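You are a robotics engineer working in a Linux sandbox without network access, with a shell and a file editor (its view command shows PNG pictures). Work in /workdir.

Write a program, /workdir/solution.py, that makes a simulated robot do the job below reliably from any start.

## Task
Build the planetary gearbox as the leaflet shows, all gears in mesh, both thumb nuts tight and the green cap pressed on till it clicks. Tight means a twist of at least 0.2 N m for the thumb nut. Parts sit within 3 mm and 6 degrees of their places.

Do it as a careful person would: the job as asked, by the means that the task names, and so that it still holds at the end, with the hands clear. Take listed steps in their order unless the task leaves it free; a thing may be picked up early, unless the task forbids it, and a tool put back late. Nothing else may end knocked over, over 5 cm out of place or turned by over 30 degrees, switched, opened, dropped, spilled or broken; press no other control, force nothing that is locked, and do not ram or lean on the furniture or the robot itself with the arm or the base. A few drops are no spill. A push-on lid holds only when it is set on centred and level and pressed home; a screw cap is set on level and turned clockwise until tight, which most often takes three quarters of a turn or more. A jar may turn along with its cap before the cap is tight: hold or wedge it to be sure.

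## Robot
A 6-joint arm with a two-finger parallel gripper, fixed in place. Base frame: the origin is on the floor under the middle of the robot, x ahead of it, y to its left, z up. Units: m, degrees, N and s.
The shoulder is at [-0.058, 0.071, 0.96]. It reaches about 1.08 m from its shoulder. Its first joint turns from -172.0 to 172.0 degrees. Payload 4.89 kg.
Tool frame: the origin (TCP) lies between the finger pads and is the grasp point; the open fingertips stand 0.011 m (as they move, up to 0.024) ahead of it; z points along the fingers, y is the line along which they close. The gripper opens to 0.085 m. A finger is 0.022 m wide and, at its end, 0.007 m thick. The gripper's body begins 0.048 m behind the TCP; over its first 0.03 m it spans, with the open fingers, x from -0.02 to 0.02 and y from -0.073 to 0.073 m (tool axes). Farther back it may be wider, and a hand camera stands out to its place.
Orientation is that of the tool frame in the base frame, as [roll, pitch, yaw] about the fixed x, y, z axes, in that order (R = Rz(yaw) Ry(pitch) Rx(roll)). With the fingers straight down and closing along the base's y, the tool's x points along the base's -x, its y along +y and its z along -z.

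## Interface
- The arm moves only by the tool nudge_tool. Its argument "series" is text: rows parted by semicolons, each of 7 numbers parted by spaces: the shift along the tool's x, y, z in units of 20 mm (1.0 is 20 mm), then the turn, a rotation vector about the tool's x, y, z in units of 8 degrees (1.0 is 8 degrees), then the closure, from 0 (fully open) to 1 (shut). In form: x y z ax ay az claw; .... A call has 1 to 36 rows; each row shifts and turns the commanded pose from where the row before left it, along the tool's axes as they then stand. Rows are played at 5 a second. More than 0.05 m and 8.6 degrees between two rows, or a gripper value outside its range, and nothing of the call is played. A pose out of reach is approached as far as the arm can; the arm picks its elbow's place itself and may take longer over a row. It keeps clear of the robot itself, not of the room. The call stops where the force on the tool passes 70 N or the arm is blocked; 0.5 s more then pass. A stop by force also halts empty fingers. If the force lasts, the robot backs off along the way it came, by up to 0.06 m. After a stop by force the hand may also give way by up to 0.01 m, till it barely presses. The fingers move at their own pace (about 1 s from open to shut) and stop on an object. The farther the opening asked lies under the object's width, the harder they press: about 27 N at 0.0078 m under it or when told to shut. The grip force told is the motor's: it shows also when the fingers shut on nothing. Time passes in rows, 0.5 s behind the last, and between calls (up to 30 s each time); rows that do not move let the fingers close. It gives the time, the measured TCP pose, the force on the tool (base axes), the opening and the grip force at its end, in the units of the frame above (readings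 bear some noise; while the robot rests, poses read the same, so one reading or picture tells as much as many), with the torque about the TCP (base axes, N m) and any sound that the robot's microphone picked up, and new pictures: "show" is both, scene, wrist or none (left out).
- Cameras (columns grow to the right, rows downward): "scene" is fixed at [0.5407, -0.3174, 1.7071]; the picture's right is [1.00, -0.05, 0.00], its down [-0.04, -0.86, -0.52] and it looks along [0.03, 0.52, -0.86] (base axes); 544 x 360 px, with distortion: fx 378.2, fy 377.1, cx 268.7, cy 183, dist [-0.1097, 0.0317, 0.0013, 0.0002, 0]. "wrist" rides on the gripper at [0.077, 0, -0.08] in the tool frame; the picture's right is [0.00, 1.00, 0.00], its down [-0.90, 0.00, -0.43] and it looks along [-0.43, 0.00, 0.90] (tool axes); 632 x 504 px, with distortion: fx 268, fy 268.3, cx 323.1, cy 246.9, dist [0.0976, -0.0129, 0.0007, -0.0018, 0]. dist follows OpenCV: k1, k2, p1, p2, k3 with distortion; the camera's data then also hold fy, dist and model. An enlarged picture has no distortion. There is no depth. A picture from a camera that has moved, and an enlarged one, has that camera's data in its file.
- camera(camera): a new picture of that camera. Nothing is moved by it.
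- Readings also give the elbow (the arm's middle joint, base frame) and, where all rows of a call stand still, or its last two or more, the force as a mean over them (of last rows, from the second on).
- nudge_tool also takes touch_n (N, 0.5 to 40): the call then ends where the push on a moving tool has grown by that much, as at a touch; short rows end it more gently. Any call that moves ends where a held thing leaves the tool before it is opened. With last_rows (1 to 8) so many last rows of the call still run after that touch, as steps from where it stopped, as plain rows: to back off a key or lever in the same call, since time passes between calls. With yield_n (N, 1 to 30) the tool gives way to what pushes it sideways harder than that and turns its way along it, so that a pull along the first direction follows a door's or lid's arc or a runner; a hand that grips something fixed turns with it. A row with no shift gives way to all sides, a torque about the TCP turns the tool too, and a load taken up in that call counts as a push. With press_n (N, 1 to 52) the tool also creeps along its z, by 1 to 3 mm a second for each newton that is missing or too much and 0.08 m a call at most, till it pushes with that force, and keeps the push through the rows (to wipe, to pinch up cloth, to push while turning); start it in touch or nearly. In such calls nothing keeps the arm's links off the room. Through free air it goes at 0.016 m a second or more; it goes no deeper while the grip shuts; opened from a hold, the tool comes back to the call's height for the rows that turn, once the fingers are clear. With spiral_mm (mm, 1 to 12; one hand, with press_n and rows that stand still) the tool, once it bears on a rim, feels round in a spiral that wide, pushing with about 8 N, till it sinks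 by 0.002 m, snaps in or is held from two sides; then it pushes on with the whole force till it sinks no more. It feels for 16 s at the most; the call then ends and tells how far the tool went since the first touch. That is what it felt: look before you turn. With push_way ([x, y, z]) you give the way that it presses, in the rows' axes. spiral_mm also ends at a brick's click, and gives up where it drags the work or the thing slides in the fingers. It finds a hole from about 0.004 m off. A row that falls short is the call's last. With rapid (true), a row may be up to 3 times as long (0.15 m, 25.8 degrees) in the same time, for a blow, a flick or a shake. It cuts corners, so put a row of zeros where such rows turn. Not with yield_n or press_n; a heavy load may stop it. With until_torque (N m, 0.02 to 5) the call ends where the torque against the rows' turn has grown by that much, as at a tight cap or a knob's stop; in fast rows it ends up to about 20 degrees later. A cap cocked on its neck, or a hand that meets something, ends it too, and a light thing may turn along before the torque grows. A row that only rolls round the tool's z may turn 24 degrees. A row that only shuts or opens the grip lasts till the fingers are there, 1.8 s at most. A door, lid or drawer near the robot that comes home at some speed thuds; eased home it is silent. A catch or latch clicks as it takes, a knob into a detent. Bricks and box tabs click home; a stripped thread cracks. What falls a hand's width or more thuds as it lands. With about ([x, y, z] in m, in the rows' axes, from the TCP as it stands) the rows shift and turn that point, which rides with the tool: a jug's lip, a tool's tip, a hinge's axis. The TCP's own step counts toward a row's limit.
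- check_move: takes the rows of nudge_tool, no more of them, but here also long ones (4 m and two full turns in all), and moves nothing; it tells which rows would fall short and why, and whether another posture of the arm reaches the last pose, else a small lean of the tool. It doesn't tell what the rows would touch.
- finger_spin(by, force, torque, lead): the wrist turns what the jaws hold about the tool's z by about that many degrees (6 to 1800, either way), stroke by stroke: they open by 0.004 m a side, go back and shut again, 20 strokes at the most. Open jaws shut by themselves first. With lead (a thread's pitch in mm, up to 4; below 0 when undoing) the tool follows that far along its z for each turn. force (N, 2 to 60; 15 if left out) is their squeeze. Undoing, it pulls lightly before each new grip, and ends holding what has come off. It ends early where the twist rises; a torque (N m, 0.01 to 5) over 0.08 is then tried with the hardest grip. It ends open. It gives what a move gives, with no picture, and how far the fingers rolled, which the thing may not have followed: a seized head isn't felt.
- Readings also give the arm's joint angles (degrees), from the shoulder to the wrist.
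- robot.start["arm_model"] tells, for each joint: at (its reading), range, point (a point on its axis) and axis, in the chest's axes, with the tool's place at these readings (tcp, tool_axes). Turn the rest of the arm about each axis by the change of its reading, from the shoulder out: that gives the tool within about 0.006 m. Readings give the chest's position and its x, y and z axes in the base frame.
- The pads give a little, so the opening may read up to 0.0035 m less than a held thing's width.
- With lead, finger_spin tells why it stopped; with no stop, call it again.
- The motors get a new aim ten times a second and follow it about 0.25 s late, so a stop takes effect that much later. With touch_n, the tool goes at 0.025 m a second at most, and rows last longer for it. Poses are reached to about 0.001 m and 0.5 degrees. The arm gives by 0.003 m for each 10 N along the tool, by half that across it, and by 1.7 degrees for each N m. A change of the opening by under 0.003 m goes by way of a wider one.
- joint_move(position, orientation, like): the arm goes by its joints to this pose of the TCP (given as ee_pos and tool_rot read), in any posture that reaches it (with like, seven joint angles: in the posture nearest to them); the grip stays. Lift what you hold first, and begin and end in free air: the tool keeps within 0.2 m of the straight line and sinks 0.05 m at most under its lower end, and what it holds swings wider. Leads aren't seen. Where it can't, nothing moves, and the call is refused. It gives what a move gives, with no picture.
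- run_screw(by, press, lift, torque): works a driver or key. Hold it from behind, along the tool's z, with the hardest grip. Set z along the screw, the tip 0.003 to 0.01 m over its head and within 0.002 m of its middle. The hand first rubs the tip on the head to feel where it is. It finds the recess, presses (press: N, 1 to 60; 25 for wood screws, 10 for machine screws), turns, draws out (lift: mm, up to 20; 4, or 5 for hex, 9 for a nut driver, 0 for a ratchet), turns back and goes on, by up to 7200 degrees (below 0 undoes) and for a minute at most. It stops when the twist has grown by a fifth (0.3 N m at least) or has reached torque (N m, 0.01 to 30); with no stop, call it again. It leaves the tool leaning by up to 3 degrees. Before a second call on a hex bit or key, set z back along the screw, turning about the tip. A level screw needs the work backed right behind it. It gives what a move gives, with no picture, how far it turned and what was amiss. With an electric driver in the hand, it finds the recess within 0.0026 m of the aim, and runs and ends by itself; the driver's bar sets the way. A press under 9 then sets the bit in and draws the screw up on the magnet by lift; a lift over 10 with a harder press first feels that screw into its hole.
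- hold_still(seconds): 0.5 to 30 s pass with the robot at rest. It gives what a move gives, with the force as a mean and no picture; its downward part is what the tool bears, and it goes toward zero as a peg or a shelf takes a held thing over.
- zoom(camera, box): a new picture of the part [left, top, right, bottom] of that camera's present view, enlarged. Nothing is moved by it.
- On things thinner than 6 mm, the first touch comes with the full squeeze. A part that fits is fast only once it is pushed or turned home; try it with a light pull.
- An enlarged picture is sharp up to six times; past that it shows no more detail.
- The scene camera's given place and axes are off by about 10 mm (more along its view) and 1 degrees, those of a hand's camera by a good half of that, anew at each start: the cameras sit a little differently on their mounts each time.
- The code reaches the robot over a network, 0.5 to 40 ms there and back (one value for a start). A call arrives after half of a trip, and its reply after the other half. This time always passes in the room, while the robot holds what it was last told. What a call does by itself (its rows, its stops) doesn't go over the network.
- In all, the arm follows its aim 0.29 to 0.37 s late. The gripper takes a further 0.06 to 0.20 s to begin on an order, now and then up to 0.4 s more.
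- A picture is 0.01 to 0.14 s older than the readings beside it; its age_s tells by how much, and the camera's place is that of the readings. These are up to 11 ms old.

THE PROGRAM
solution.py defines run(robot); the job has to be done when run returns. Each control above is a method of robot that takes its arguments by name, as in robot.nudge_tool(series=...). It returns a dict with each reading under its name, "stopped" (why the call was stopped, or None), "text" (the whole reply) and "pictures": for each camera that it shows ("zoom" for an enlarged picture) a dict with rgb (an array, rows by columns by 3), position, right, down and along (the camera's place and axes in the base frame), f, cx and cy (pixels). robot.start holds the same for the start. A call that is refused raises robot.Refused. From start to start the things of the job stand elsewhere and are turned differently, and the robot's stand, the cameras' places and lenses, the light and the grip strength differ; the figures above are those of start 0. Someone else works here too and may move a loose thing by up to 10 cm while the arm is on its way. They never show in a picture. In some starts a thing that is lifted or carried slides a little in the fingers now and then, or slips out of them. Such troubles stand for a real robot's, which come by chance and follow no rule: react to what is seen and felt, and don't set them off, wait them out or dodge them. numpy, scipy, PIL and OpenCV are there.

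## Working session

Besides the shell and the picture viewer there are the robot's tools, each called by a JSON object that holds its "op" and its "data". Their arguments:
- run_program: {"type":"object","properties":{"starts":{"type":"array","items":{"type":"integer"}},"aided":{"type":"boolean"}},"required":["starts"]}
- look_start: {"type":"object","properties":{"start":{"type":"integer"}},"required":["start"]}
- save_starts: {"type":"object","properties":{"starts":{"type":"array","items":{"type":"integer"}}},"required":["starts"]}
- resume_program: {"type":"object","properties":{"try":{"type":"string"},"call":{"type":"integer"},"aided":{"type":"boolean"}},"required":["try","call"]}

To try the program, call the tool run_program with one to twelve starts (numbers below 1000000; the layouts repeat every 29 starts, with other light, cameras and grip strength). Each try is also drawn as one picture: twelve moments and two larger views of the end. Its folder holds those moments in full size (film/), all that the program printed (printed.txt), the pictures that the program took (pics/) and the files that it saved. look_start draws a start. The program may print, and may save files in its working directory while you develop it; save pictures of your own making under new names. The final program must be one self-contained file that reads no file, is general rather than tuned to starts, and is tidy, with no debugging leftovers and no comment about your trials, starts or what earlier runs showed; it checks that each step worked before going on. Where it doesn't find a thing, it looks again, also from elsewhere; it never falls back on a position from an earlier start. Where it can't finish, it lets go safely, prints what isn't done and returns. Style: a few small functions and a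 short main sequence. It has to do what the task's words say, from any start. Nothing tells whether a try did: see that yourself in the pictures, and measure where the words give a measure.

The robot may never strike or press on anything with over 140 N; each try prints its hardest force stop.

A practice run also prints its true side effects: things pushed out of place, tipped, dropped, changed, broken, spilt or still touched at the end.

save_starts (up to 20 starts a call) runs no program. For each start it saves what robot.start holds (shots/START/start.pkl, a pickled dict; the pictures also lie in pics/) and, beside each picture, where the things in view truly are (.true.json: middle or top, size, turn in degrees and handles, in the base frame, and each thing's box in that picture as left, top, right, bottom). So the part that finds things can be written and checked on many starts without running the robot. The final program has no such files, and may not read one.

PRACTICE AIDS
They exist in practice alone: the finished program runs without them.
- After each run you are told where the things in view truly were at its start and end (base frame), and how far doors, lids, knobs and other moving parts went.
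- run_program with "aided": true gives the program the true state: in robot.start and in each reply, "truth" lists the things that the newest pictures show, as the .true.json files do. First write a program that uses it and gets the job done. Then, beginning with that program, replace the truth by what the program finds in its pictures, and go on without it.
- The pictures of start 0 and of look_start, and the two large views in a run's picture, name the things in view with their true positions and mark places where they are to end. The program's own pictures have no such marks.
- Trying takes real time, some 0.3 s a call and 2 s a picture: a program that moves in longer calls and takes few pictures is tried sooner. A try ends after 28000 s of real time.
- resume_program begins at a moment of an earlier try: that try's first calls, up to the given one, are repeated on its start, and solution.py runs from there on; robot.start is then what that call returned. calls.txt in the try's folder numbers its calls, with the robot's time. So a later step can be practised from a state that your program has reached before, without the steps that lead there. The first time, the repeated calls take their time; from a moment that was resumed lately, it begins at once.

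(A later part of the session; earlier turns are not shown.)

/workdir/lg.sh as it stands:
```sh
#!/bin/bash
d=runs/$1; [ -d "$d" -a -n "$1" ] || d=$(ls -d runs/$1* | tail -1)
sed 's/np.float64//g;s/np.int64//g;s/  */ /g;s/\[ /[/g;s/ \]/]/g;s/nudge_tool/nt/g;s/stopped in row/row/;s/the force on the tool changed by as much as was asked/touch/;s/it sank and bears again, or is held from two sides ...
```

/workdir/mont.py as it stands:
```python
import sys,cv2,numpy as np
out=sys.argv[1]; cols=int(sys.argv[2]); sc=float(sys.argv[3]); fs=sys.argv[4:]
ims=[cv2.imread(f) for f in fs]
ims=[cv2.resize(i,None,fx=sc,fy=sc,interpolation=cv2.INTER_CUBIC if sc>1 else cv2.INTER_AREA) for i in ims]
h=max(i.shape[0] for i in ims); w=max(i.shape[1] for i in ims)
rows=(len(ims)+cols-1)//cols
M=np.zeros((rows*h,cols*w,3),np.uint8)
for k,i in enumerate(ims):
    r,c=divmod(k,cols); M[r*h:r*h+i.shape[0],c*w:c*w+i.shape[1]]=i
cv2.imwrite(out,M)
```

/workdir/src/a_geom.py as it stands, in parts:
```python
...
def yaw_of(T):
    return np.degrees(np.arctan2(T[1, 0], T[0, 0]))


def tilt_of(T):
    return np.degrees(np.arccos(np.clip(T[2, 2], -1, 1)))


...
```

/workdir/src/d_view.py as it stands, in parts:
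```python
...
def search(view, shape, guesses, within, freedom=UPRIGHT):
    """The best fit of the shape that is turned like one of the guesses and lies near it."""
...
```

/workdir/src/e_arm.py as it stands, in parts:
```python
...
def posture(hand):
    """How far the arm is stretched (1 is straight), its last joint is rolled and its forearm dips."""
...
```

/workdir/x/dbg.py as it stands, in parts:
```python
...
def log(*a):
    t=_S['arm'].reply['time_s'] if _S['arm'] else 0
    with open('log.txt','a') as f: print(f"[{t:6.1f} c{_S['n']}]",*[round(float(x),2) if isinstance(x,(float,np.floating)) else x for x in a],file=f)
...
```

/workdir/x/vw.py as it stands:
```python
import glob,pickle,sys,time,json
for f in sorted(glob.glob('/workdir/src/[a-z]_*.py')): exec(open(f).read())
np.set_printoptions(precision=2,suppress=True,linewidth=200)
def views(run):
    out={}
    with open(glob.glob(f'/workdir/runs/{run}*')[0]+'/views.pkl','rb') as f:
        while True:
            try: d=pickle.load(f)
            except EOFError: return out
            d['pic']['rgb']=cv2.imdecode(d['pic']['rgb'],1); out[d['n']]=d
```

```bash
cd /workdir && python3 - <<'E'
exec(open('x/vw.py').read())
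for run,ns in (('018_start4',range(30,60)),('018_start1',range(104,122)),('018_start7',range(353,372))):
    V=views(run); print(run)
    for n in ns:
        if n in V: h=V[n]['hand']; print(n,h[:3,3].round(),'tilt',round(tilt_of(h)),'yaw',round(yaw_of(h)),np.array(posture(h)))
E
sed -n '40,50p' runs/018_start4/calls.txt | cut -c1-200; sed -n '116,118p' runs/018_start1/calls.txt | cut -c1-1500
```

```text
018_start4
30 [ 381.  240. 1059.] tilt 5 yaw -77 [   0.52   85.43 -355.23]
32 [ 623.  251. 1101.] tilt 0 yaw -168 [   0.77   -0.01 -406.72]
34 [ 838.   73. 1101.] tilt 0 yaw 176 [   0.94    0.04 -406.95]
36 [ 687. -113. 1102.] tilt 0 yaw 158 [   0.79    0.22 -407.77]
38 [ 473.   63. 1099.] tilt 0 yaw 170 [   0.6     0.64 -405.13]
40 [ 253.  241. 1100.] tilt 0 yaw -154 [   0.53    0.1  -405.97]
42 [ 234.  257. 1100.] tilt 0 yaw -150 [   0.53   -0.45 -405.88]
44 [ 473.  284. 1101.] tilt 0 yaw -159 [   0.67    2.   -407.18]
46 [ 506.    6. 1100.] tilt 0 yaw 173 [   0.62    9.29 -405.9 ]
49 [556. 233. 867.] tilt 0 yaw -166 [   0.55    3.45 -172.8 ]
51 [ 517.  226. 1100.] tilt 0 yaw -166 [   0.67    3.41 -405.9 ]
53 [ 685. -569.  870.] tilt 3 yaw 136 [   0.88    7.95 -169.64]
55 [ 684. -569. 1089.] tilt 3 yaw 136 [   0.98    7.98 -389.34]
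57 [ 583. -320. 1100.] tilt 3 yaw 147 [   0.78   10.99 -410.31]
59 [ 615. -593. 1090.] tilt 3 yaw 132 [   0.98    7.92 -400.21]
018_start1
104 [721. 601. 870.] tilt 3 yaw -146 [   0.94    0.46 -170.53]
106 [692. 512. 766.] tilt 0 yaw 90 [   0.84 -119.28  -72.1 ]
108 [720. 602. 869.] tilt 3 yaw -146 [   0.94    0.23 -169.23]
110 [721. 601. 980.] tilt 3 yaw -146 [   0.98    0.28 -279.64]
112 [753. 535. 749.] tilt 3 yaw -151 [  0.93  -0.08 -59.99]
114 [830. 484. 785.] tilt 3 yaw -156 [  0.98  -0.29 -94.93]
116 [726. 213. 796.] tilt 3 yaw -174 [   0.73   -1.6  -105.36]
119 [728. 134. 868.] tilt 0 yaw 180 [   0.71   -0.13 -173.67]
121 [688.  63. 767.] tilt 0 yaw 90 [  0.62 -83.57 -72.73]
018_start7
353 [996.  34. 872.] tilt 12 yaw 174 [   0.94   -0.14 -150.96]
355 [985.  36. 849.] tilt 3 yaw 166 [   0.98   -7.56 -149.77]
362 [982.  35. 799.] tilt 1 yaw 164 [   0.98   -9.63 -103.85]
364 [982.  35. 809.] tilt 1 yaw 164 [   0.98   -9.65 -113.1 ]
366 [977.  28. 753.] tilt 2 yaw 164 [  0.98  -9.57 -61.53]
369 [956.  11. 863.] tilt 0 yaw 172 [   0.96   -0.21 -168.5 ]
371 [913.  14. 776.] tilt 0 yaw 166 [  0.89  -6.08 -81.77]
40 78.8 s zoom
41 84.3 s nudge_tool
42 84.3 s zoom
43 92.0 s nudge_tool
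44 92.0 s zoom
45 100.7 s nudge_tool
46 100.7 s zoom
47 107.3 s nudge_tool
48 110.8 s nudge_tool
49 110.8 s zoom
50 114.5 s nudge_tool
116 245.7 s zoom
117 250.9 s nudge_tool
118 255.0 s nudge_tool
```

View /workdir/runs/018_start4/film.png

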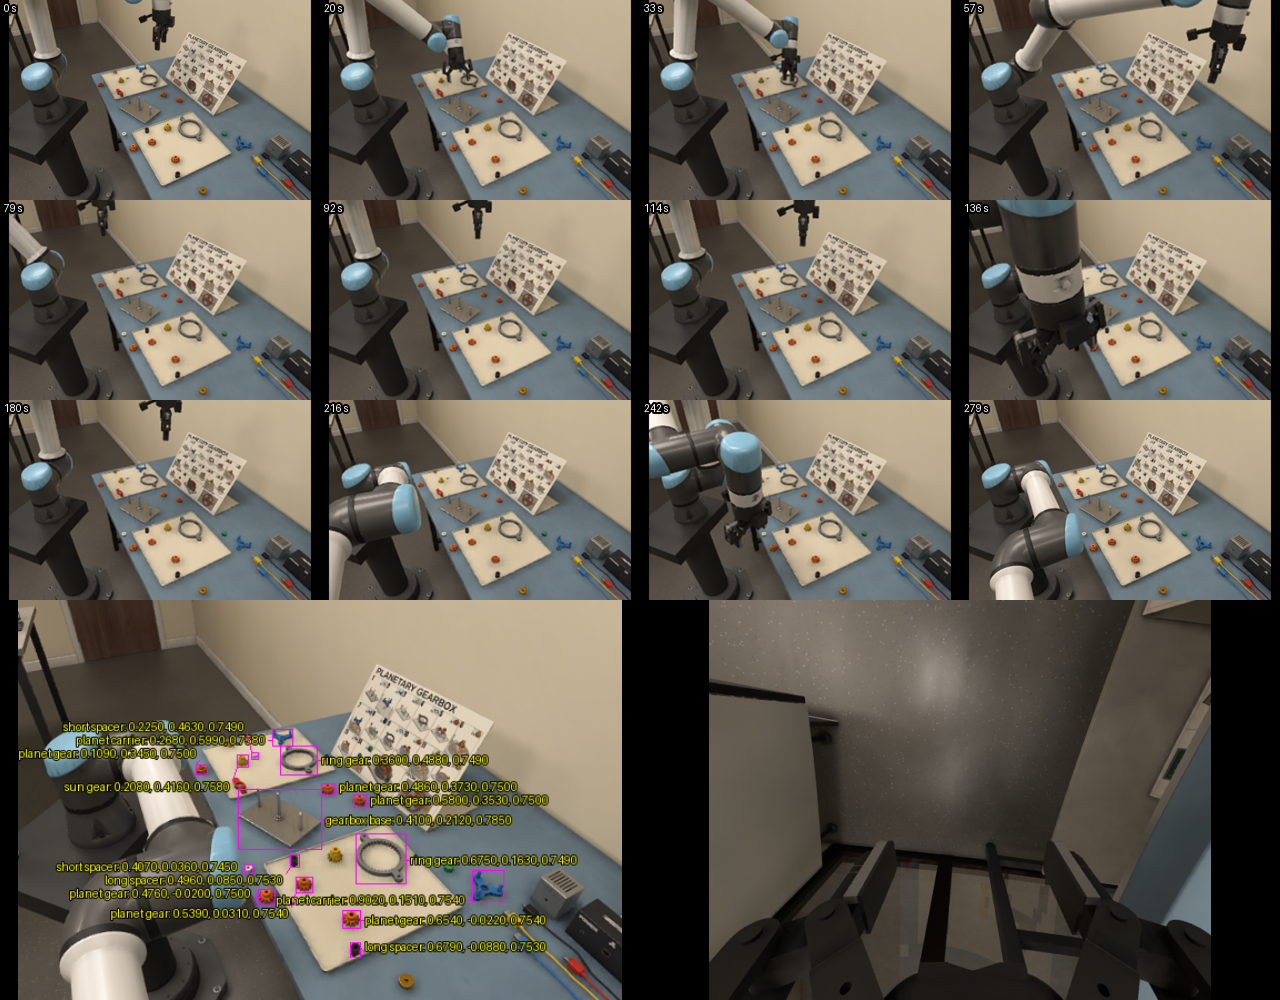

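```bash
cd /workdir && ./lg.sh 018_start14 | sed -n '/=== step 5/,/=== step 6/p;/=== step 8/,/c291/p' | cut -c1-200; python3 mont.py v/m.png 4 0.62 runs/018_start14/o015[0-9]*.jpg runs/018_start14/o016[0-9]*.jpg runs/018_start14/o023[2-9]*.jpg runs/018_start14/o02[45][0-9]*.jpg runs/018_start14/o026[0-9]*.jpg
```

```text
[282.1 c145] === step 5 ('planet', 210, 24) real 604.36 cpu 53.0
[284.7 c147] examine planet [733.24 -60.55 742.14] 0:0.76/162 89:0.23/-93 129:0.20/-137 179:0.66/98
[284.7 c147] grips 1 [0.]
[288.3 c149] second look [-0.06 0.14 0.71 0. 0. -0.03] 0.77 grip [0. 0. 12.7 0. 0. 150.] tilt 0.0 z 3.86
[293.0 c152] gripped 16.2 42.4 [0.0, -0.4, 0.1] err [0.42 -0.04 0.6 0.1 0. 0.03]
[297.3 c154] hold [-0.37 -0.35 -0.09] [0.56 -0.4 -0.26] 0.45 16.2
[297.3 c154] TROUBLE the planet does not sit well between the fingers
[301.8 c156] ! nt row 12: touch None [0.8, -0.7, 0.5]
[305.2 c156] set down [625.71 -110.43 753.46 0. 0. 155.52] short -0.16 tilt 0.1
[309.9 c160] examine planet [625.95 -110.83 742.14] 0:0.81/193 88:0.19/-117 128:0.19/-145 176:0.64/84
[309.9 c160] grips 1 [0.]
[313.4 c162] second look [-0.04 -0.12 -0.5 0. 0. 0.1] 0.84 grip [0. 0. 12.7 0. 0. 135.] tilt 0.0 z 0.16
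[318.1 c165] gripped 16.5 41.4 [0.5, -0.6, 1.1] err [-0.47 0.39 -0.31 0.2 0. 0.24]
[321.6 c167] hold [-0.28 -0.13 -0.62] [-0.03 0.09 -0.11] 0.41 16.5
[321.6 c167] TROUBLE the planet does not sit well between the fingers
[325.8 c169] ! nt row 12: touch None [-0.4, 0.5, 0.0]
[328.8 c169] set down [626.55 -110.78 752.58 0. 0. 155.52] short 0.23 tilt 0.2
[333.3 c173] examine planet [625.74 -110.78 742.14] 0:0.82/197 93:0.21/-111 128:0.19/-143 176:0.64/83
[333.3 c173] grips 1 [0.]
[336.8 c175] second look [0.02 0. 0.15 0. 0. -0.05] 0.83 grip [0. 0. 12.7 0. 0. 150.] tilt 0.0 z 0.72
[341.7 c178] gripped 16.5 41.6 [-0.7, -0.7, 1.1] err [-0.84 -0.42 -0.46 -0.1 -0.1 -0.26]
[345.7 c180] hold [-0.2 -0.21 -0.82] [0.47 -0.06 0.67] 0.82 16.5
[345.7 c181] base there 0.63
[350.0 c183] entry err [0.06 -0.27 0.1 -0.1 0.1 0.33] [0.1, 0.6, -0.1] roll -67.48
[354.1 c184] lowered [0.04 -0.18 0.5 -0.1 0.1 0.33] [-0.2, 0.4, 0.6] 16.5
[358.1 c188] base [-0.16 0.08 0. 0. 0. -0.01] 0.67
[358.1 c189] seen planet [0.04 0.06 -1.25 0.03 -0.12 0.81] 0.82
[358.1 c190] seen carrier [0.12 -0.41 -1. 0.16 -0.34 -0.] 0.7
[359.8 c191] === step 6 ('planet', 330, 24) real 769.62 cpu 60.26
[419.1 c230] === step 8 ('carrier', 0, 45) real 924.97 cpu 65.52
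[422.7 c232] examine carrier [1027.69 -73.65 742.14] 0:0.68/166 89:0.15/-207 110:0.20/-159 175:0.25/-101
[425.9 c234] twice 0:0.63/264 89:0.12/-475 118:0.22/-265 159:0.31/-137 [1025.76 -74.39 744.93]
[425.9 c234] grips 14 [83. 93. 103. 121. 106. 108. 106. 106. 130. 116. 125. 122. 120. 126.]
[430.7 c236] second look [0.2 -0.17 -0.25 -0.2 -0.25 -0.02] 0.68 grip [-23.98 -13.84 3.53 3.14 -11.72 29.89] tilt 11.91 z 4.54
[436.4 c239] gripped 18.1 42.2 [-0.3, -0.5, 0.2] err [-0.19 -0.11 -0.21 0.08 0. -0.02]
[437.4 c241] hold [0.19 0. -0.37] [-0.04 -0.1 0.22] 0.69 18.1
[437.4 c242] base there 0.0
[437.4 c243] base [-0. 0. 0. 0. 0. 0.] 0.0
[440.2 c247] BASE AGAIN [716.93 -189.28 740.14 0. 0. 63.89] 0.08
[440.2 c247] TROUBLE the base is not to be seen
[445.1 c249] set down [595. -143.66 743.8 6.69 -10.73 63.68] short 55.67 tilt 0.08
[448.8 c253] examine carrier [1053.12 -44.58 742.14] 0:0.47/12 89:0.29/-78 106:0.16/-182 179:0.60/64
[451.8 c255] twice 9:0.64/262 89:0.15/-318 105:0.11/-432 170:0.72/273 [1051.32 -40.77 757.86]
[451.8 c255] grips 4 [548. 643. 642. 556.]
[456.1 c257] second look [0.24 0.1 1.11 0.25 -0.23 -0.02] 0.58 grip [-26.03 -15.03 7.83 -157.43 -42.18 -51.15] tilt 46.36 z 16.58
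[465.7 c260] gripped 0.0 33.9 [0.0, -0.1, 0.0] err [0.46 -0.58 0.24 -0.11 -0.02 -0.03]
[469.0 c262] TROUBLE the fingers did not get hold of the carrier
[472.4 c264] examine carrier [1053.19 -39.09 742.14] 0:0.24/-161 89:0.11/-203 105:0.16/-146 176:0.13/-179
[474.8 c266] known carrier 0.64[1046 -65 743] 0.00[1028 -62 742]
[479.1 c268] examine carrier [1027.54 -61.94 742.14] 0:0.24/-158 90:0.13/-211 105:0.22/-138 178:0.46/5
[482.3 c270] twice 4:0.57/185 92:0.13/-432 106:0.30/-183 179:0.76/317 [1046.03 -64.62 752.23]
[482.3 c270] grips 8 [543. 542. 564. 550. 562. 561. 582. 567.]
[486.8 c272] second look [0.16 0.11 -0.19 -0.39 1.19 0.08] 0.58 grip [17.07 -9.86 2.25 153.38 -41.1 58.88] tilt 41.8 z 12.28
[492.0 c275] gripped 0.0 32.2 [-2.1, 0.4, 2.2] err [-0.72 -0.43 0.43 -0.14 0.11 0.04]
[494.9 c277] TROUBLE the fingers did not get hold of the carrier
[498.5 c279] examine carrier [1045.87 -64.67 742.14] 0:0.13/-243 88:0.08/-247 107:0.17/-100 177:0.09/-206
[501.0 c281] known carrier 0.64[1046 -65 743] 0.72[988 -75 742]
[505.5 c283] examine carrier [987.76 -74.52 742.14] 0:0.69/129 92:0.21/-74 107:0.16/-159 169:0.55/35
[505.5 c283] grips 9 [43. 48. 55. 56. 54. 59. 67. 57. 63.]
[508.3 c285] second look [0.09 -0.03 0.74 0. 0. 0.05] 0.69 grip [-24.38 -14.08 3.51 -1.57 5.86 29.97] tilt 6.0 z 3.94
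[508.3 c286] TROUBLE it found no way there; nothing moved
[512.1 c288] examine carrier [987.32 -74.05 742.14] 0:0.74/186 86:0.19/-142 105:0.18/-185 178:0.67/101
[512.1 c288] grips 7 [42. 51. 60. 53. 63. 58. 55.]
[516.9 c290] second look [0. 0.06 -0.08 0. 0. 0.02] 0.71 grip [-24.38 -14.08 3.51 -1.57 5.86 29.97] tilt 6.0 z 3.78
[516.9 c291] TROUBLE it found no way there; nothing moved
```

View /workdir/v/m.png

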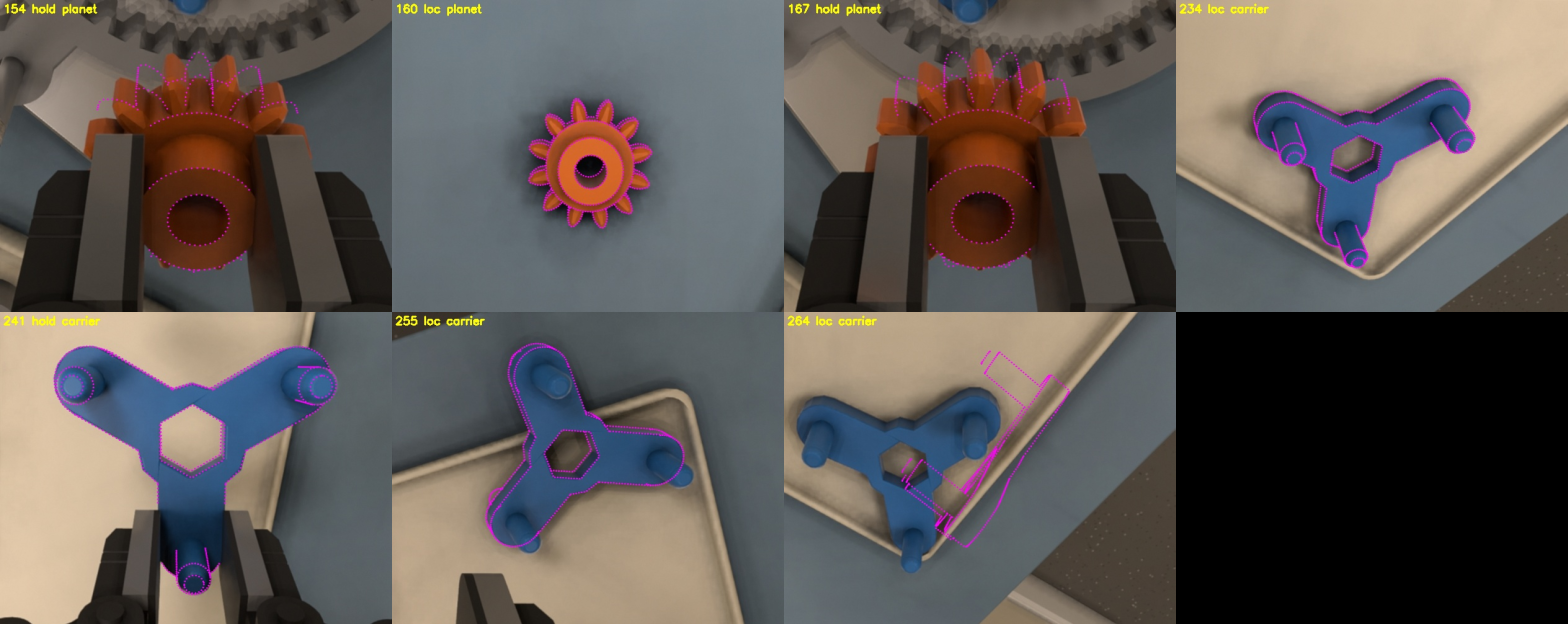

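```bash
cd /workdir && cat > x/stats.py <<'E'
import sys,re,glob,collections,numpy as np
np.set_printoptions(precision=2,suppress=True,linewidth=200)
D=collections.defaultdict(list); odd=[]
num=lambda s:[float(x) for x in re.findall(r'-?\d+\.?\d*',s)]
for f in sorted(sum([glob.glob(f'/workdir/runs/{a}*/log.txt') for a in sys.argv[1:]],[])):
    step=None; run=f.split('/')[-2]
    for l in open(f):
        if not l.startswith('['): continue
        head,b=l.split(']',1); b=re.sub(r' +',' ',b.strip())
        if b.startswith('=== step'): m=re.search(r"\('([a-z ]+)', \d+, (\d+)",b); step=m and m[1]+m[2]; continue
        if b.startswith('examine'):
            s=float(re.search(r' 0:([\d.]+)',b)[1])
            if s>0.35: D[step,'exam'].append(s)
        elif b.startswith('second'): v=num(b); D[step,'2nd'].append(v[6])
        elif b.startswith('hold'):
            v=num(b); D[step,'hold'].append(v[6])
            if max(map(abs,v[:3]))>1.5 or max(map(abs,v[3:5]))>3: odd.append((run,head,step,b))
        elif b.startswith('base there'): D[step,'there'].append(num(b)[0])
        elif b.startswith('base'):
            v=num(b); D[step,'base'].append(v[6])
            if max(map(abs,v[:6]))>1.2: odd.append((run,head,step,b))
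        elif b.startswith('seen'):
            v=num(b); own=step.startswith(b[5:9]); D[step,'seen' if own else 'carr'].append(v[6])
            if max(map(abs,v[:2]))>1.2 or abs(v[2])>2.2 or max(map(abs,v[3:5]))>3 or (abs(v[5])>4 and b[5:8] not in('nut','cap','sho','lon')): odd.append((run,head,step,b))
        elif b.startswith('lowered'):
            v=num(b)
            if v[2]>1.5 and 'nut' not in step: odd.append((run,head,step,b))
        elif b.startswith('pressed'):
            v=num(b)
            if abs(v[2])>1.5 or step[:4] not in('shor','long','ring'): odd.append((run,head,step,b))
        elif b.startswith(('TROUBLE','LOST','FAILED','BASE','SHORT')) or 'left the tool' in b: odd.append((run,head,step,b))
for st in dict.fromkeys(k[0] for k in D):
    print(f'{st:15}',*[f"{k} {min(D[st,k]):.2f}/{np.median(D[st,k]):.2f}" for k in('exam','2nd','hold','there','base','seen','carr') if D.get((st,k))],sep='  ')
for o in odd: print(o[0][4:],o[1].split()[-1],o[2],o[3][:130])
E
python3 x/stats.py 018 | grep -v "start14 c[23]"; ./lg.sh 018_start2 | sed -n '/=== step 16/,/=== step 18/p;/=== step 19/,$p' | cut -c1-200;  grep -h -E "spin|cap 1|cap 2|cap 4" runs/018*/log.txt | grep -v '!' | cut -c1-100
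```

```text
carrier16        exam 0.66/0.72  2nd 0.61/0.71  hold 0.65/0.66  there 0.61/0.66  base 0.68/0.72  seen 0.75/0.78
short spacer12   exam 0.79/0.94  2nd 0.84/0.94  hold 0.84/0.91  there 0.19/0.60  base 0.63/0.76  seen 0.85/0.92
ring23           exam 0.79/0.84  2nd 0.04/0.73  hold 0.85/0.89  there 0.60/0.72  base 0.70/0.76  seen 0.82/0.86  carr 0.72/0.74
planet24         exam 0.72/0.81  2nd 0.77/0.83  hold 0.41/0.84  there 0.52/0.64  base 0.67/0.71  seen 0.82/0.84  carr 0.58/0.69
sun24            exam 0.77/0.79  2nd 0.84/0.85  hold 0.83/0.84  there 0.61/0.66  base 0.69/0.70  carr 0.79/0.81
carrier45        exam 0.47/0.73  2nd 0.50/0.69  hold 0.69/0.70  there 0.00/0.64  base 0.00/0.71  seen 0.74/0.77
long spacer34    exam 0.38/0.89  2nd 0.83/0.86  hold 0.91/0.94  there 0.37/0.56  base 0.65/0.73  seen 0.77/0.83
ring52           exam 0.81/0.84  2nd 0.72/0.78  hold 0.84/0.91  there 0.57/0.69  base 0.75/0.78  seen 0.75/0.83  carr 0.71/0.71
planet53         exam 0.75/0.82  2nd 0.75/0.82  hold 0.81/0.83  there 0.39/0.61  base 0.67/0.77  seen 0.82/0.86  carr 0.57/0.69
sun53            exam 0.79/0.81  2nd 0.77/0.86  hold 0.84/0.85  there 0.66/0.74  base 0.74/0.77  carr 0.82/0.85
nut63            exam 0.65/0.80  2nd 0.71/0.74  hold 0.74/0.79  there 0.26/0.53  base 0.69/0.79  carr 0.71/0.79
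crank74          exam 0.66/0.78  2nd 0.64/0.72  hold 0.63/0.68  there 0.60/0.67  base 0.69/0.72  seen 0.68/0.74
cap83            exam 0.88/0.93  2nd 0.83/0.89  hold 0.85/0.86  there 0.55/0.71  base 0.87/0.88  carr 0.91/0.93
start1 c106 ring23 TROUBLE the ring is no longer where it was
start1 c117 ring23 TROUBLE stopped in row 18: the force on the tool passed its limit at 91 N (the readings are from after the stop); the commanded po
start1 c288 ring52 pressed [-0.12 -0.01 10.26 0. 0.1 0.16] [0.8, -0.1, 0.1] [-0.03, -0.02, 0.05] 20.0
start1 c409 nut63 seen nut [ 0.98 1.24 -1.14 2.51 -1.86 23.08] 0.79
start1 c421 nut63 hold [-2.74 0.64 -2.4 ] [-0.17 -3.13 -0.8 ] 0.78 24.5
start14 c60 carrier16 lowered [-0.09 -0.17 1.79 -0.1 0. -0.3 ] [-1.5, 0.6, 3.3] 18.0
start14 c61 carrier16 pressed [ 0.16 -0.44 1.39 -0. -0.4 -0.2 ] [-0.2, 1.0, 3.9] [0.0, 0.17, -0.04] 18.0
start14 c154 planet24 TROUBLE the planet does not sit well between the fingers
start14 c167 planet24 TROUBLE the planet does not sit well between the fingers
start2 c142 planet24 seen planet [-0.04 -1.34 -0.8 -0.05 0.07 -4.17] 0.86
start2 c368 nut63 hold [-1.43 -0.17 -2.17] [-0.66 -0.15 -6.91] 0.75 23.9
start2 c443 crank74 lowered [-0.4 -0.13 7.69 -0. 0.1 0.05] [-1.0, 1.2, 1.4] 17.8
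start2 c444 crank74 pressed [-0.19 0.2 -0.51 0.1 -0. -0.05] [0.3, -0.8, 4.4] [-0.01, 0.03, -0.01] 17.8
start3 c423 nut63 hold [-1.69 -0.47 -1.89] [ 0.07 -1.85 -0.11] 0.74 25.3
start3 c460 nut63 hold [-3.49 0.12 -3.16] [-1.36 -3.64 -0.95] 0.79 25.8
start3 c486 nut63 seen nut [ 2.54 0.17 -3.33 -2.6 -2.63 24.05] 0.75
start3 c489 nut63 seen nut [ 0.08 -0.53 -0.35 -3.76 -0.21 25.48] 0.8
start4 c95 carrier16 FAILED Traceback (most recent call last):
start7 c210 carrier45 TROUBLE the carrier has to be taken hold of anew
start7 c360 sun53 TROUBLE the fingers did not get hold of the sun
start7 c367 sun53 TROUBLE stopped in row 6: the force on the tool passed its limit at 102 N (the readings are from after the stop); the commanded po
start7 c395 nut63 hold [-1.19 0.23 -1.95] [-0.27 1.7 0.91] 0.83 24.8
start7 c430 nut63 hold [-1.64 -0.03 -2.93] [0.83 1.37 0.85] 0.88 24.7
start7 c469 crank74 lowered [ 0.01 0.03 7.02 0.1 0.1 -0.17] [-1.4, 0.2, 0.1] 17.9
start7 c470 crank74 pressed [-0.06 -0.12 6.12 0.1 -0.4 0.04] [-0.5, -1.1, 2.6] [-0.07, 0.07, 0.02] 17.9
start7 c471 crank74 pressed [ 0.23 0.01 -0.88 0.1 -0.4 -0.16] [-3.8, -3.7, 4.9] [-0.14, 0.08, -0.01] 17.9
[601.9 c359] === step 16 ('nut', 0, 63) real 1349.12 cpu 79.95
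[606.0 c361] examine nut [989.18 121.05 742.] 0:0.85/91 41:0.68/51 88:0.29/-40 179:0.58/41
[606.0 c361] grips 7 [20. 26. 28. 32. 36. 38. 36.]
[609.1 c363] second look [0.61 -0.1 -1.7 0. 0. 0.28] 0.73 grip [0.35 -0.09 4.52 -8.64 1.14 164.79] tilt 6.0 z 0.87
[614.4 c366] gripped 23.9 41.4 [-0.8, -0.2, 0.2] err [0.3 0.52 0.57 -0.1 -0.1 -0.03]
[619.8 c368] hold [-1.43 -0.17 -2.17] [-0.66 -0.15 -6.91] 0.75 23.9
[619.8 c369] base there 0.62
[623.4 c371] entry err [-0.4 0.14 -0.59 -0.1 -0.06 -0.12] [0.6, 0.1, -0.6] roll 119.43
[623.4 c372] ! nt row 7: touch None [0.1, -0.2, 0.9]
[625.3 c372] lowered [-0.57 0.98 5.13 -0.1 -0.06 -0.12] [0.1, -0.2, 0.9] 23.9
[631.0 c373] started [-1.02 0.32 -1.47 0.58 0.18 167.8] [3.2, -1.7, 5.1] [0.01, 0.03, 0.0]
[642.0 c378] stroke -154.01 [-0.97 -0.51 -0.9] 23.9 17.0 [-0.3, -2.8, 0.4] [0.0, -0.06, -0.02]
[651.1 c380] stroke -153.67 [0.22 0.42 -0.9] 24.1 15.5 [-0.5, 0.7, -0.4] [-0.01, -0.02, 0.03]
[659.0 c382] stroke -153.55 [0.05 0.35 -0.4] 24.1 16.0 [1.1, 0.1, 0.5] [0.01, 0.01, 0.05]
[667.8 c384] stroke -153.91 [-0.24 -0.08 -1.4] 24.1 18.1 [0.0, -0.2, -0.1] [0.02, -0.03, 0.03]
[676.7 c386] stroke -153.67 [0.02 0.42 -1.] 23.8 15.7 [0.4, 0.0, -2.7] [0.01, -0.06, 0.0]
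[680.5 c388] ! nt row 12: the torque grew by the amount asked None [-0.4, 0.9, 0.0]
[683.7 c388] stroke -35.45 [-0.26 0.12 0.8] 24.2 18.3 [-0.4, 0.9, 0.0] [0.01, 0.02, -0.08]
[683.7 c389] ! finger_spin the twist at the wrist rose to the torque asked for None [0.3, -0.4, -0.9]
[697.4 c389] spin 8.0 the twist at the wrist rose to the torque asked for
[700.0 c392] base [-0.04 -0.79 0. 0. 0. 0.48] 0.71
[700.0 c393] seen nut [0.41 -0.24 0.29 -2.47 -2.19 22.13] 0.79
[701.4 c394] === step 17 ('nut', 180, 63) real 1784.83 cpu 82.06
[705.3 c396] examine nut [279.22 568.95 742.] 0:0.80/72 37:0.53/17 89:0.26/-45 175:0.57/29
[705.3 c396] grips 50 [28. 18. 37. 41. 37. 44. 45. 39. 45. 42. 24. 35. 26. 45.]
[708.4 c398] second look [-0.01 0.01 0.12 0. 0. 0.53] 0.75 grip [0. 0. 4.5 -0. -0. -165.] tilt 0.0 z 0.83
[713.3 c401] gripped 25.9 41.8 [-0.3, 0.5, -0.1] err [0.41 0.15 0.17 -0.1 -0. 0.21]
[718.6 c403] hold [-0.65 -0.28 -0.69] [0.31 0.42 0.19] 0.78 25.9
[718.6 c404] base there 0.27
[718.6 c405] base [0.73 0.61 0. 0. 0. -0.46] 0.69
[722.5 c407] entry err [0.42 0.27 -0.26 -0.2 -0.2 0.02] [-0.3, -0.2, -1.0] roll 122.42
[722.5 c408] ! nt row 5: touch None [-0.2, -0.9, -0.2]
[724.0 c408] lowered [0.38 0.04 5.34 -0.2 -0.2 0.02] [-0.2, -0.9, -0.2] 25.9
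[729.6 c409] started [-0.62 -0.56 -0.79 0.03 0.39 168.1] [3.5, -2.5, 2.6] [-0.02, -0.05, 0.03]
[740.5 c414] stroke -154.63 [0.09 -0.86 -0.8] 25.9 24.1 [0.5, -3.4, -0.6] [-0.03, 0.0, 0.01]
[748.4 c416] stroke -154.37 [0.11 -0.8 -1.3] 25.4 24.0 [0.6, -3.5, 0.5] [0.01, -0.02, 0.05]
[756.1 c418] stroke -154.89 [0.01 -0.6 -0.4] 24.1 18.7 [0.0, -2.4, -0.7] [0.05, 0.02, 0.02]
[764.1 c420] stroke -154.49 [-0.23 -0.83 -0.8] 24.1 18.1 [-0.3, -1.8, -0.3] [0.04, 0.03, 0.04]
[772.3 c422] stroke -154.87 [0.38 -0.46 -0.6] 24.0 16.3 [3.9, -0.5, -0.4] [0.02, 0.01, 0.03]
[776.2 c424] ! nt row 12: the torque grew by the amount asked None [-0.9, 1.6, -0.2]
[779.5 c424] stroke -48.77 [0.77 -0.35 -0.8] 23.9 16.5 [-0.9, 1.6, -0.2] [-0.04, 0.02, -0.15]
[779.5 c425] ! finger_spin the twist at the wrist rose to the torque asked for None [-0.5, -0.3, 0.2]
[792.6 c425] spin 8.0 the twist at the wrist rose to the torque asked for
[795.2 c428] base [-0.36 -0.25 0. 0. 0. 0.27] 0.79
[795.2 c429] seen nut [0.73 -0.12 0.71 -1.51 -2.37 22.72] 0.83
[796.5 c430] === step 18 ('crank', 0, 74) real 2134.68 cpu 84.39
[832.4 c450] === step 19 ('cap', 0, 83) real 2333.73 cpu 87.18
[836.3 c452] examine cap [762.44 -89.99 742.] 0:0.94/48 87:0.36/-10 175:0.66/23
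[836.3 c452] grips 35 [14. 20. 13. 24. 13. 22. 14. 23. 16. 23. 20. 20. 20. 21.]
[839.9 c454] second look [0. 0.14 -0.31 0. 0. 0.] 0.95 grip [0. 0. 2.5 -0. -0. -165.] tilt 0.0 z 3.55
[844.6 c457] gripped 21.8 42.2 [-0.3, -0.8, -0.3] err [-0.14 0.39 -0.55 -0.2 -0.1 0.19]
[849.0 c459] hold [0.14 -0.16 0.63] [-1.25 1.65 0.] 0.86 21.8
[849.0 c460] base there 0.55
[851.9 c462] entry err [-0.45 -0.13 0.47 -0.3 0.1 0.28] [0.4, 0.3, -0.2] roll -3.03
[854.4 c463] lowered [0.33 -0.34 0.77 -0.3 0.1 0.28] [1.7, -0.9, 0.4] 21.8
[859.4 c468] ! nt row 8: touch None [0.7, 0.7, 0.3]
[861.6 c469] ! nt snap [-3.2, -0.3, 13.4]
[863.9 c469] cap 15 snap [-0.08 -0.04 0.6 0. -0. 0.] [-3.2, -0.3, 13.4]
[866.5 c472] base [0.11 -0.19 0. 0. 0. 0.05] 0.89
[866.5 c473] seen cap [-0.03 -0.29 -0.88 -0.65 1.54 0.] 0.91
[867.9 c474] === step 20 real 2425.42 cpu 89.3
[872.4 c476] times {'nt': [212, 1189, 583], 'zoom': [152, 228, 0], 'joint_move': [45, 71, 43], 'nt+touch_n': [55, 337, 152], 'nt+press_n+spiral_mm': [6, 173, 48], 'nt+press_n': [4, 226, 19], 'finger_s
[ 776.9 c405]  spin 8.0 the twist at the wrist rose to the torque asked for
[ 876.9 c442]  spin 8.0 the twist at the wrist rose to the torque asked for
[ 946.7 c487]  cap 15 snap [ 0.33 -0.64  0.1   0.1   0.1  -0.  ] [-5.2, -3.3, 15.4]
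[ 955.4 c494] times {'nudge_tool': [222, 1213, 649], 'zoom': [160, 244, 0], 'joint_move': [45, 72, 4
[ 697.4 c389]  spin 8.0 the twist at the wrist rose to the torque asked for
[ 792.6 c425]  spin 8.0 the twist at the wrist rose to the torque asked for
[ 863.9 c469]  cap 15 snap [-0.08 -0.04  0.6   0.   -0.    0.  ] [-3.2, -0.3, 13.4]
[ 872.4 c476] times {'nudge_tool': [212, 1189, 583], 'zoom': [152, 228, 0], 'joint_move': [45, 71, 4
[ 802.2 c444]  spin 8.0 the twist at the wrist rose to the torque asked for
[ 902.5 c482]  spin 8.0 the twist at the wrist rose to the torque asked for
[ 973.5 c528]  cap 15 snap [ 0.43 -0.92  0.43  0.1  -0.1   0.  ] [-2.9, -0.3, 17.0]
[ 983.9 c535] times {'nudge_tool': [241, 1269, 674], 'zoom': [183, 274, 0], 'joint_move': [45, 67, 4
[ 759.3 c416]  spin 8.0 the twist at the wrist rose to the torque asked for
[ 855.4 c451]  spin 8.0 the twist at the wrist rose to the torque asked for
[ 934.4 c496]  cap 15 snap [-0.43  0.35  0.53  0.1   0.2  -0.  ] [-3.7, -0.7, 14.2]
[ 942.9 c503] times {'nudge_tool': [227, 1125, 631], 'zoom': [158, 235, 0], 'joint_move': [47, 66, 4
```

```bash
cd /workdir && for s in 1 2 3 7; do ./lg.sh 018_start$s | sed -n '/=== step 16/,/=== step 18/p' | grep -E "second|hold|lowered|started|seen" | cut -c1-130; echo; done; python3 mont.py v/m.png 4 0.62 runs/018_start[1237]/o*hold_nut.jpg runs/018_start[13]/o*seen_nut.jpg runs/018_start[27]/o*seen_crank.jpg
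```

```text
[692.8 c379] second look [0.15 0.02 -0.8 0. 0. -0.14] 0.71 grip [0. 0. 4.5 -0. -0. -105.] tilt 0.0 z 0.05
[701.3 c384] hold [-0.25 0.09 -0.49] [-0.63 -0.08 0.18] 0.82 25.9
[706.7 c388] lowered [-0.07 0.51 4.55 0.1 -0. 0.23] [-1.0, 0.3, 0.9] 25.9
[712.5 c389] started [-0.65 -1.11 -0.49 0.3 0.39 168.] [0.8, -2.0, 2.1] [-0.03, 0.02, -0.01]
[779.6 c409] seen nut [0.98 1.24 -1.14 2.51 -1.86 23.08] 0.79
[791.2 c416] second look [-1.13 -0.71 0.27 -3.35 5.31 0.31] 0.79 grip [0. 0. 4.5 -0. -0. -135.] tilt 0.73 z 3.7
[800.7 c421] hold [-2.74 0.64 -2.4] [-0.17 -3.13 -0.8] 0.78 24.5
[806.4 c425] lowered [0.05 -0.38 2.9 -0.02 -0.01 0.21] [-0.6, -0.3, 0.0] 24.3
[812.1 c426] started [-1.31 -0.73 -0.4 0.34 -0.2 167.71] [-3.2, -0.8, 4.3] [-0.02, 0.04, 0.02]
[879.5 c446] seen nut [-0.13 0.69 -0.56 2.17 0.44 32.36] 0.84

[609.1 c363] second look [0.61 -0.1 -1.7 0. 0. 0.28] 0.73 grip [0.35 -0.09 4.52 -8.64 1.14 164.79] tilt 6.0 z 0.87
[619.8 c368] hold [-1.43 -0.17 -2.17] [-0.66 -0.15 -6.91] 0.75 23.9
[625.3 c372] lowered [-0.57 0.98 5.13 -0.1 -0.06 -0.12] [0.1, -0.2, 0.9] 23.9
[631.0 c373] started [-1.02 0.32 -1.47 0.58 0.18 167.8] [3.2, -1.7, 5.1] [0.01, 0.03, 0.0]
[700.0 c393] seen nut [0.41 -0.24 0.29 -2.47 -2.19 22.13] 0.79
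[708.4 c398] second look [-0.01 0.01 0.12 0. 0. 0.53] 0.75 grip [0. 0. 4.5 -0. -0. -165.] tilt 0.0 z 0.83
[718.6 c403] hold [-0.65 -0.28 -0.69] [0.31 0.42 0.19] 0.78 25.9
[724.0 c408] lowered [0.38 0.04 5.34 -0.2 -0.2 0.02] [-0.2, -0.9, -0.2] 25.9
[729.6 c409] started [-0.62 -0.56 -0.79 0.03 0.39 168.1] [3.5, -2.5, 2.6] [-0.02, -0.05, 0.03]
[795.2 c429] seen nut [0.73 -0.12 0.71 -1.51 -2.37 22.72] 0.83

[715.4 c418] second look [-0.01 0.07 0.41 0. 0. 0.18] 0.71 grip [0. 0. 4.5 0. 0. 165.] tilt 0.0 z 0.97
[726.2 c423] hold [-1.69 -0.47 -1.89] [0.07 -1.85 -0.11] 0.74 25.3
[731.8 c427] lowered [-0.12 -0.22 4.28 -0.1 0.1 -0.12] [0.5, 0.3, 0.5] 24.2
[737.5 c428] started [-0.64 -0.33 -0.5 0.36 0.21 168.1] [0.6, 0.6, 3.1] [-0.01, 0.01, 0.04]
[804.8 c448] seen nut [0.67 -0.45 -2.1 1.88 -0.93 15.35] 0.71
[817.4 c455] second look [-0.28 0. 0.28 -0.42 0.81 -0.76] 0.73 grip [0. 0. 4.5 -0. -0. -165.] tilt 4.61 z 5.43
[827.5 c460] hold [-3.49 0.12 -3.16] [-1.36 -3.64 -0.95] 0.79 25.8
[833.3 c465] lowered [-1.12 -0.07 3.11 -0.08 -0. -0.12] [-0.3, 0.1, 0.3] 25.8
[839.0 c466] started [-3.6 -1.25 -0.69 0.38 0.13 168.2] [2.3, -3.9, 4.5] [-0.03, -0.1, 0.04]
[905.1 c486] seen nut [2.54 0.17 -3.33 -2.6 -2.63 24.05] 0.75
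[908.8 c489] seen nut [0.08 -0.53 -0.35 -3.76 -0.21 25.48] 0.8

[669.4 c390] second look [0.18 0.06 -0.95 0. 0. -0.11] 0.77 grip [0. 0. 4.5 0. 0. 165.] tilt 0.0 z 0.37
[680.3 c395] hold [-1.19 0.23 -1.95] [-0.27 1.7 0.91] 0.83 24.8
[685.6 c399] lowered [-0.06 -0.04 3.52 0.09 0.19 -0.09] [-0.5, 0.2, -0.2] 23.8
[691.3 c400] started [-0.03 0.36 -0.5 0.48 -0.4 168.2] [-0.6, 1.8, 4.8] [-0.01, 0.07, 0.0]
[761.9 c420] seen nut [0.59 -0.36 0.33 -1.47 -2.02 28.81] 0.78
[770.6 c425] second look [0.15 0.05 -0.73 0. 0. 0.01] 0.78 grip [0. 0. 4.5 0. 0. 165.] tilt 0.0 z 0.53
[781.4 c430] hold [-1.64 -0.03 -2.93] [0.83 1.37 0.85] 0.88 24.7
[787.0 c434] lowered [-0.44 -0. 2.89 0.09 0. 0.18] [-1.9, -0.6, 4.5] 23.8
[792.7 c435] started [0.36 0.12 2.49 0.01 0.01 168.08] [0.5, 3.4, 3.4] [-0.06, 0.0, 0.02]
[857.9 c455] seen nut [0.31 -0.6 0.83 -0.59 -2.13 -0.16] 0.77
```

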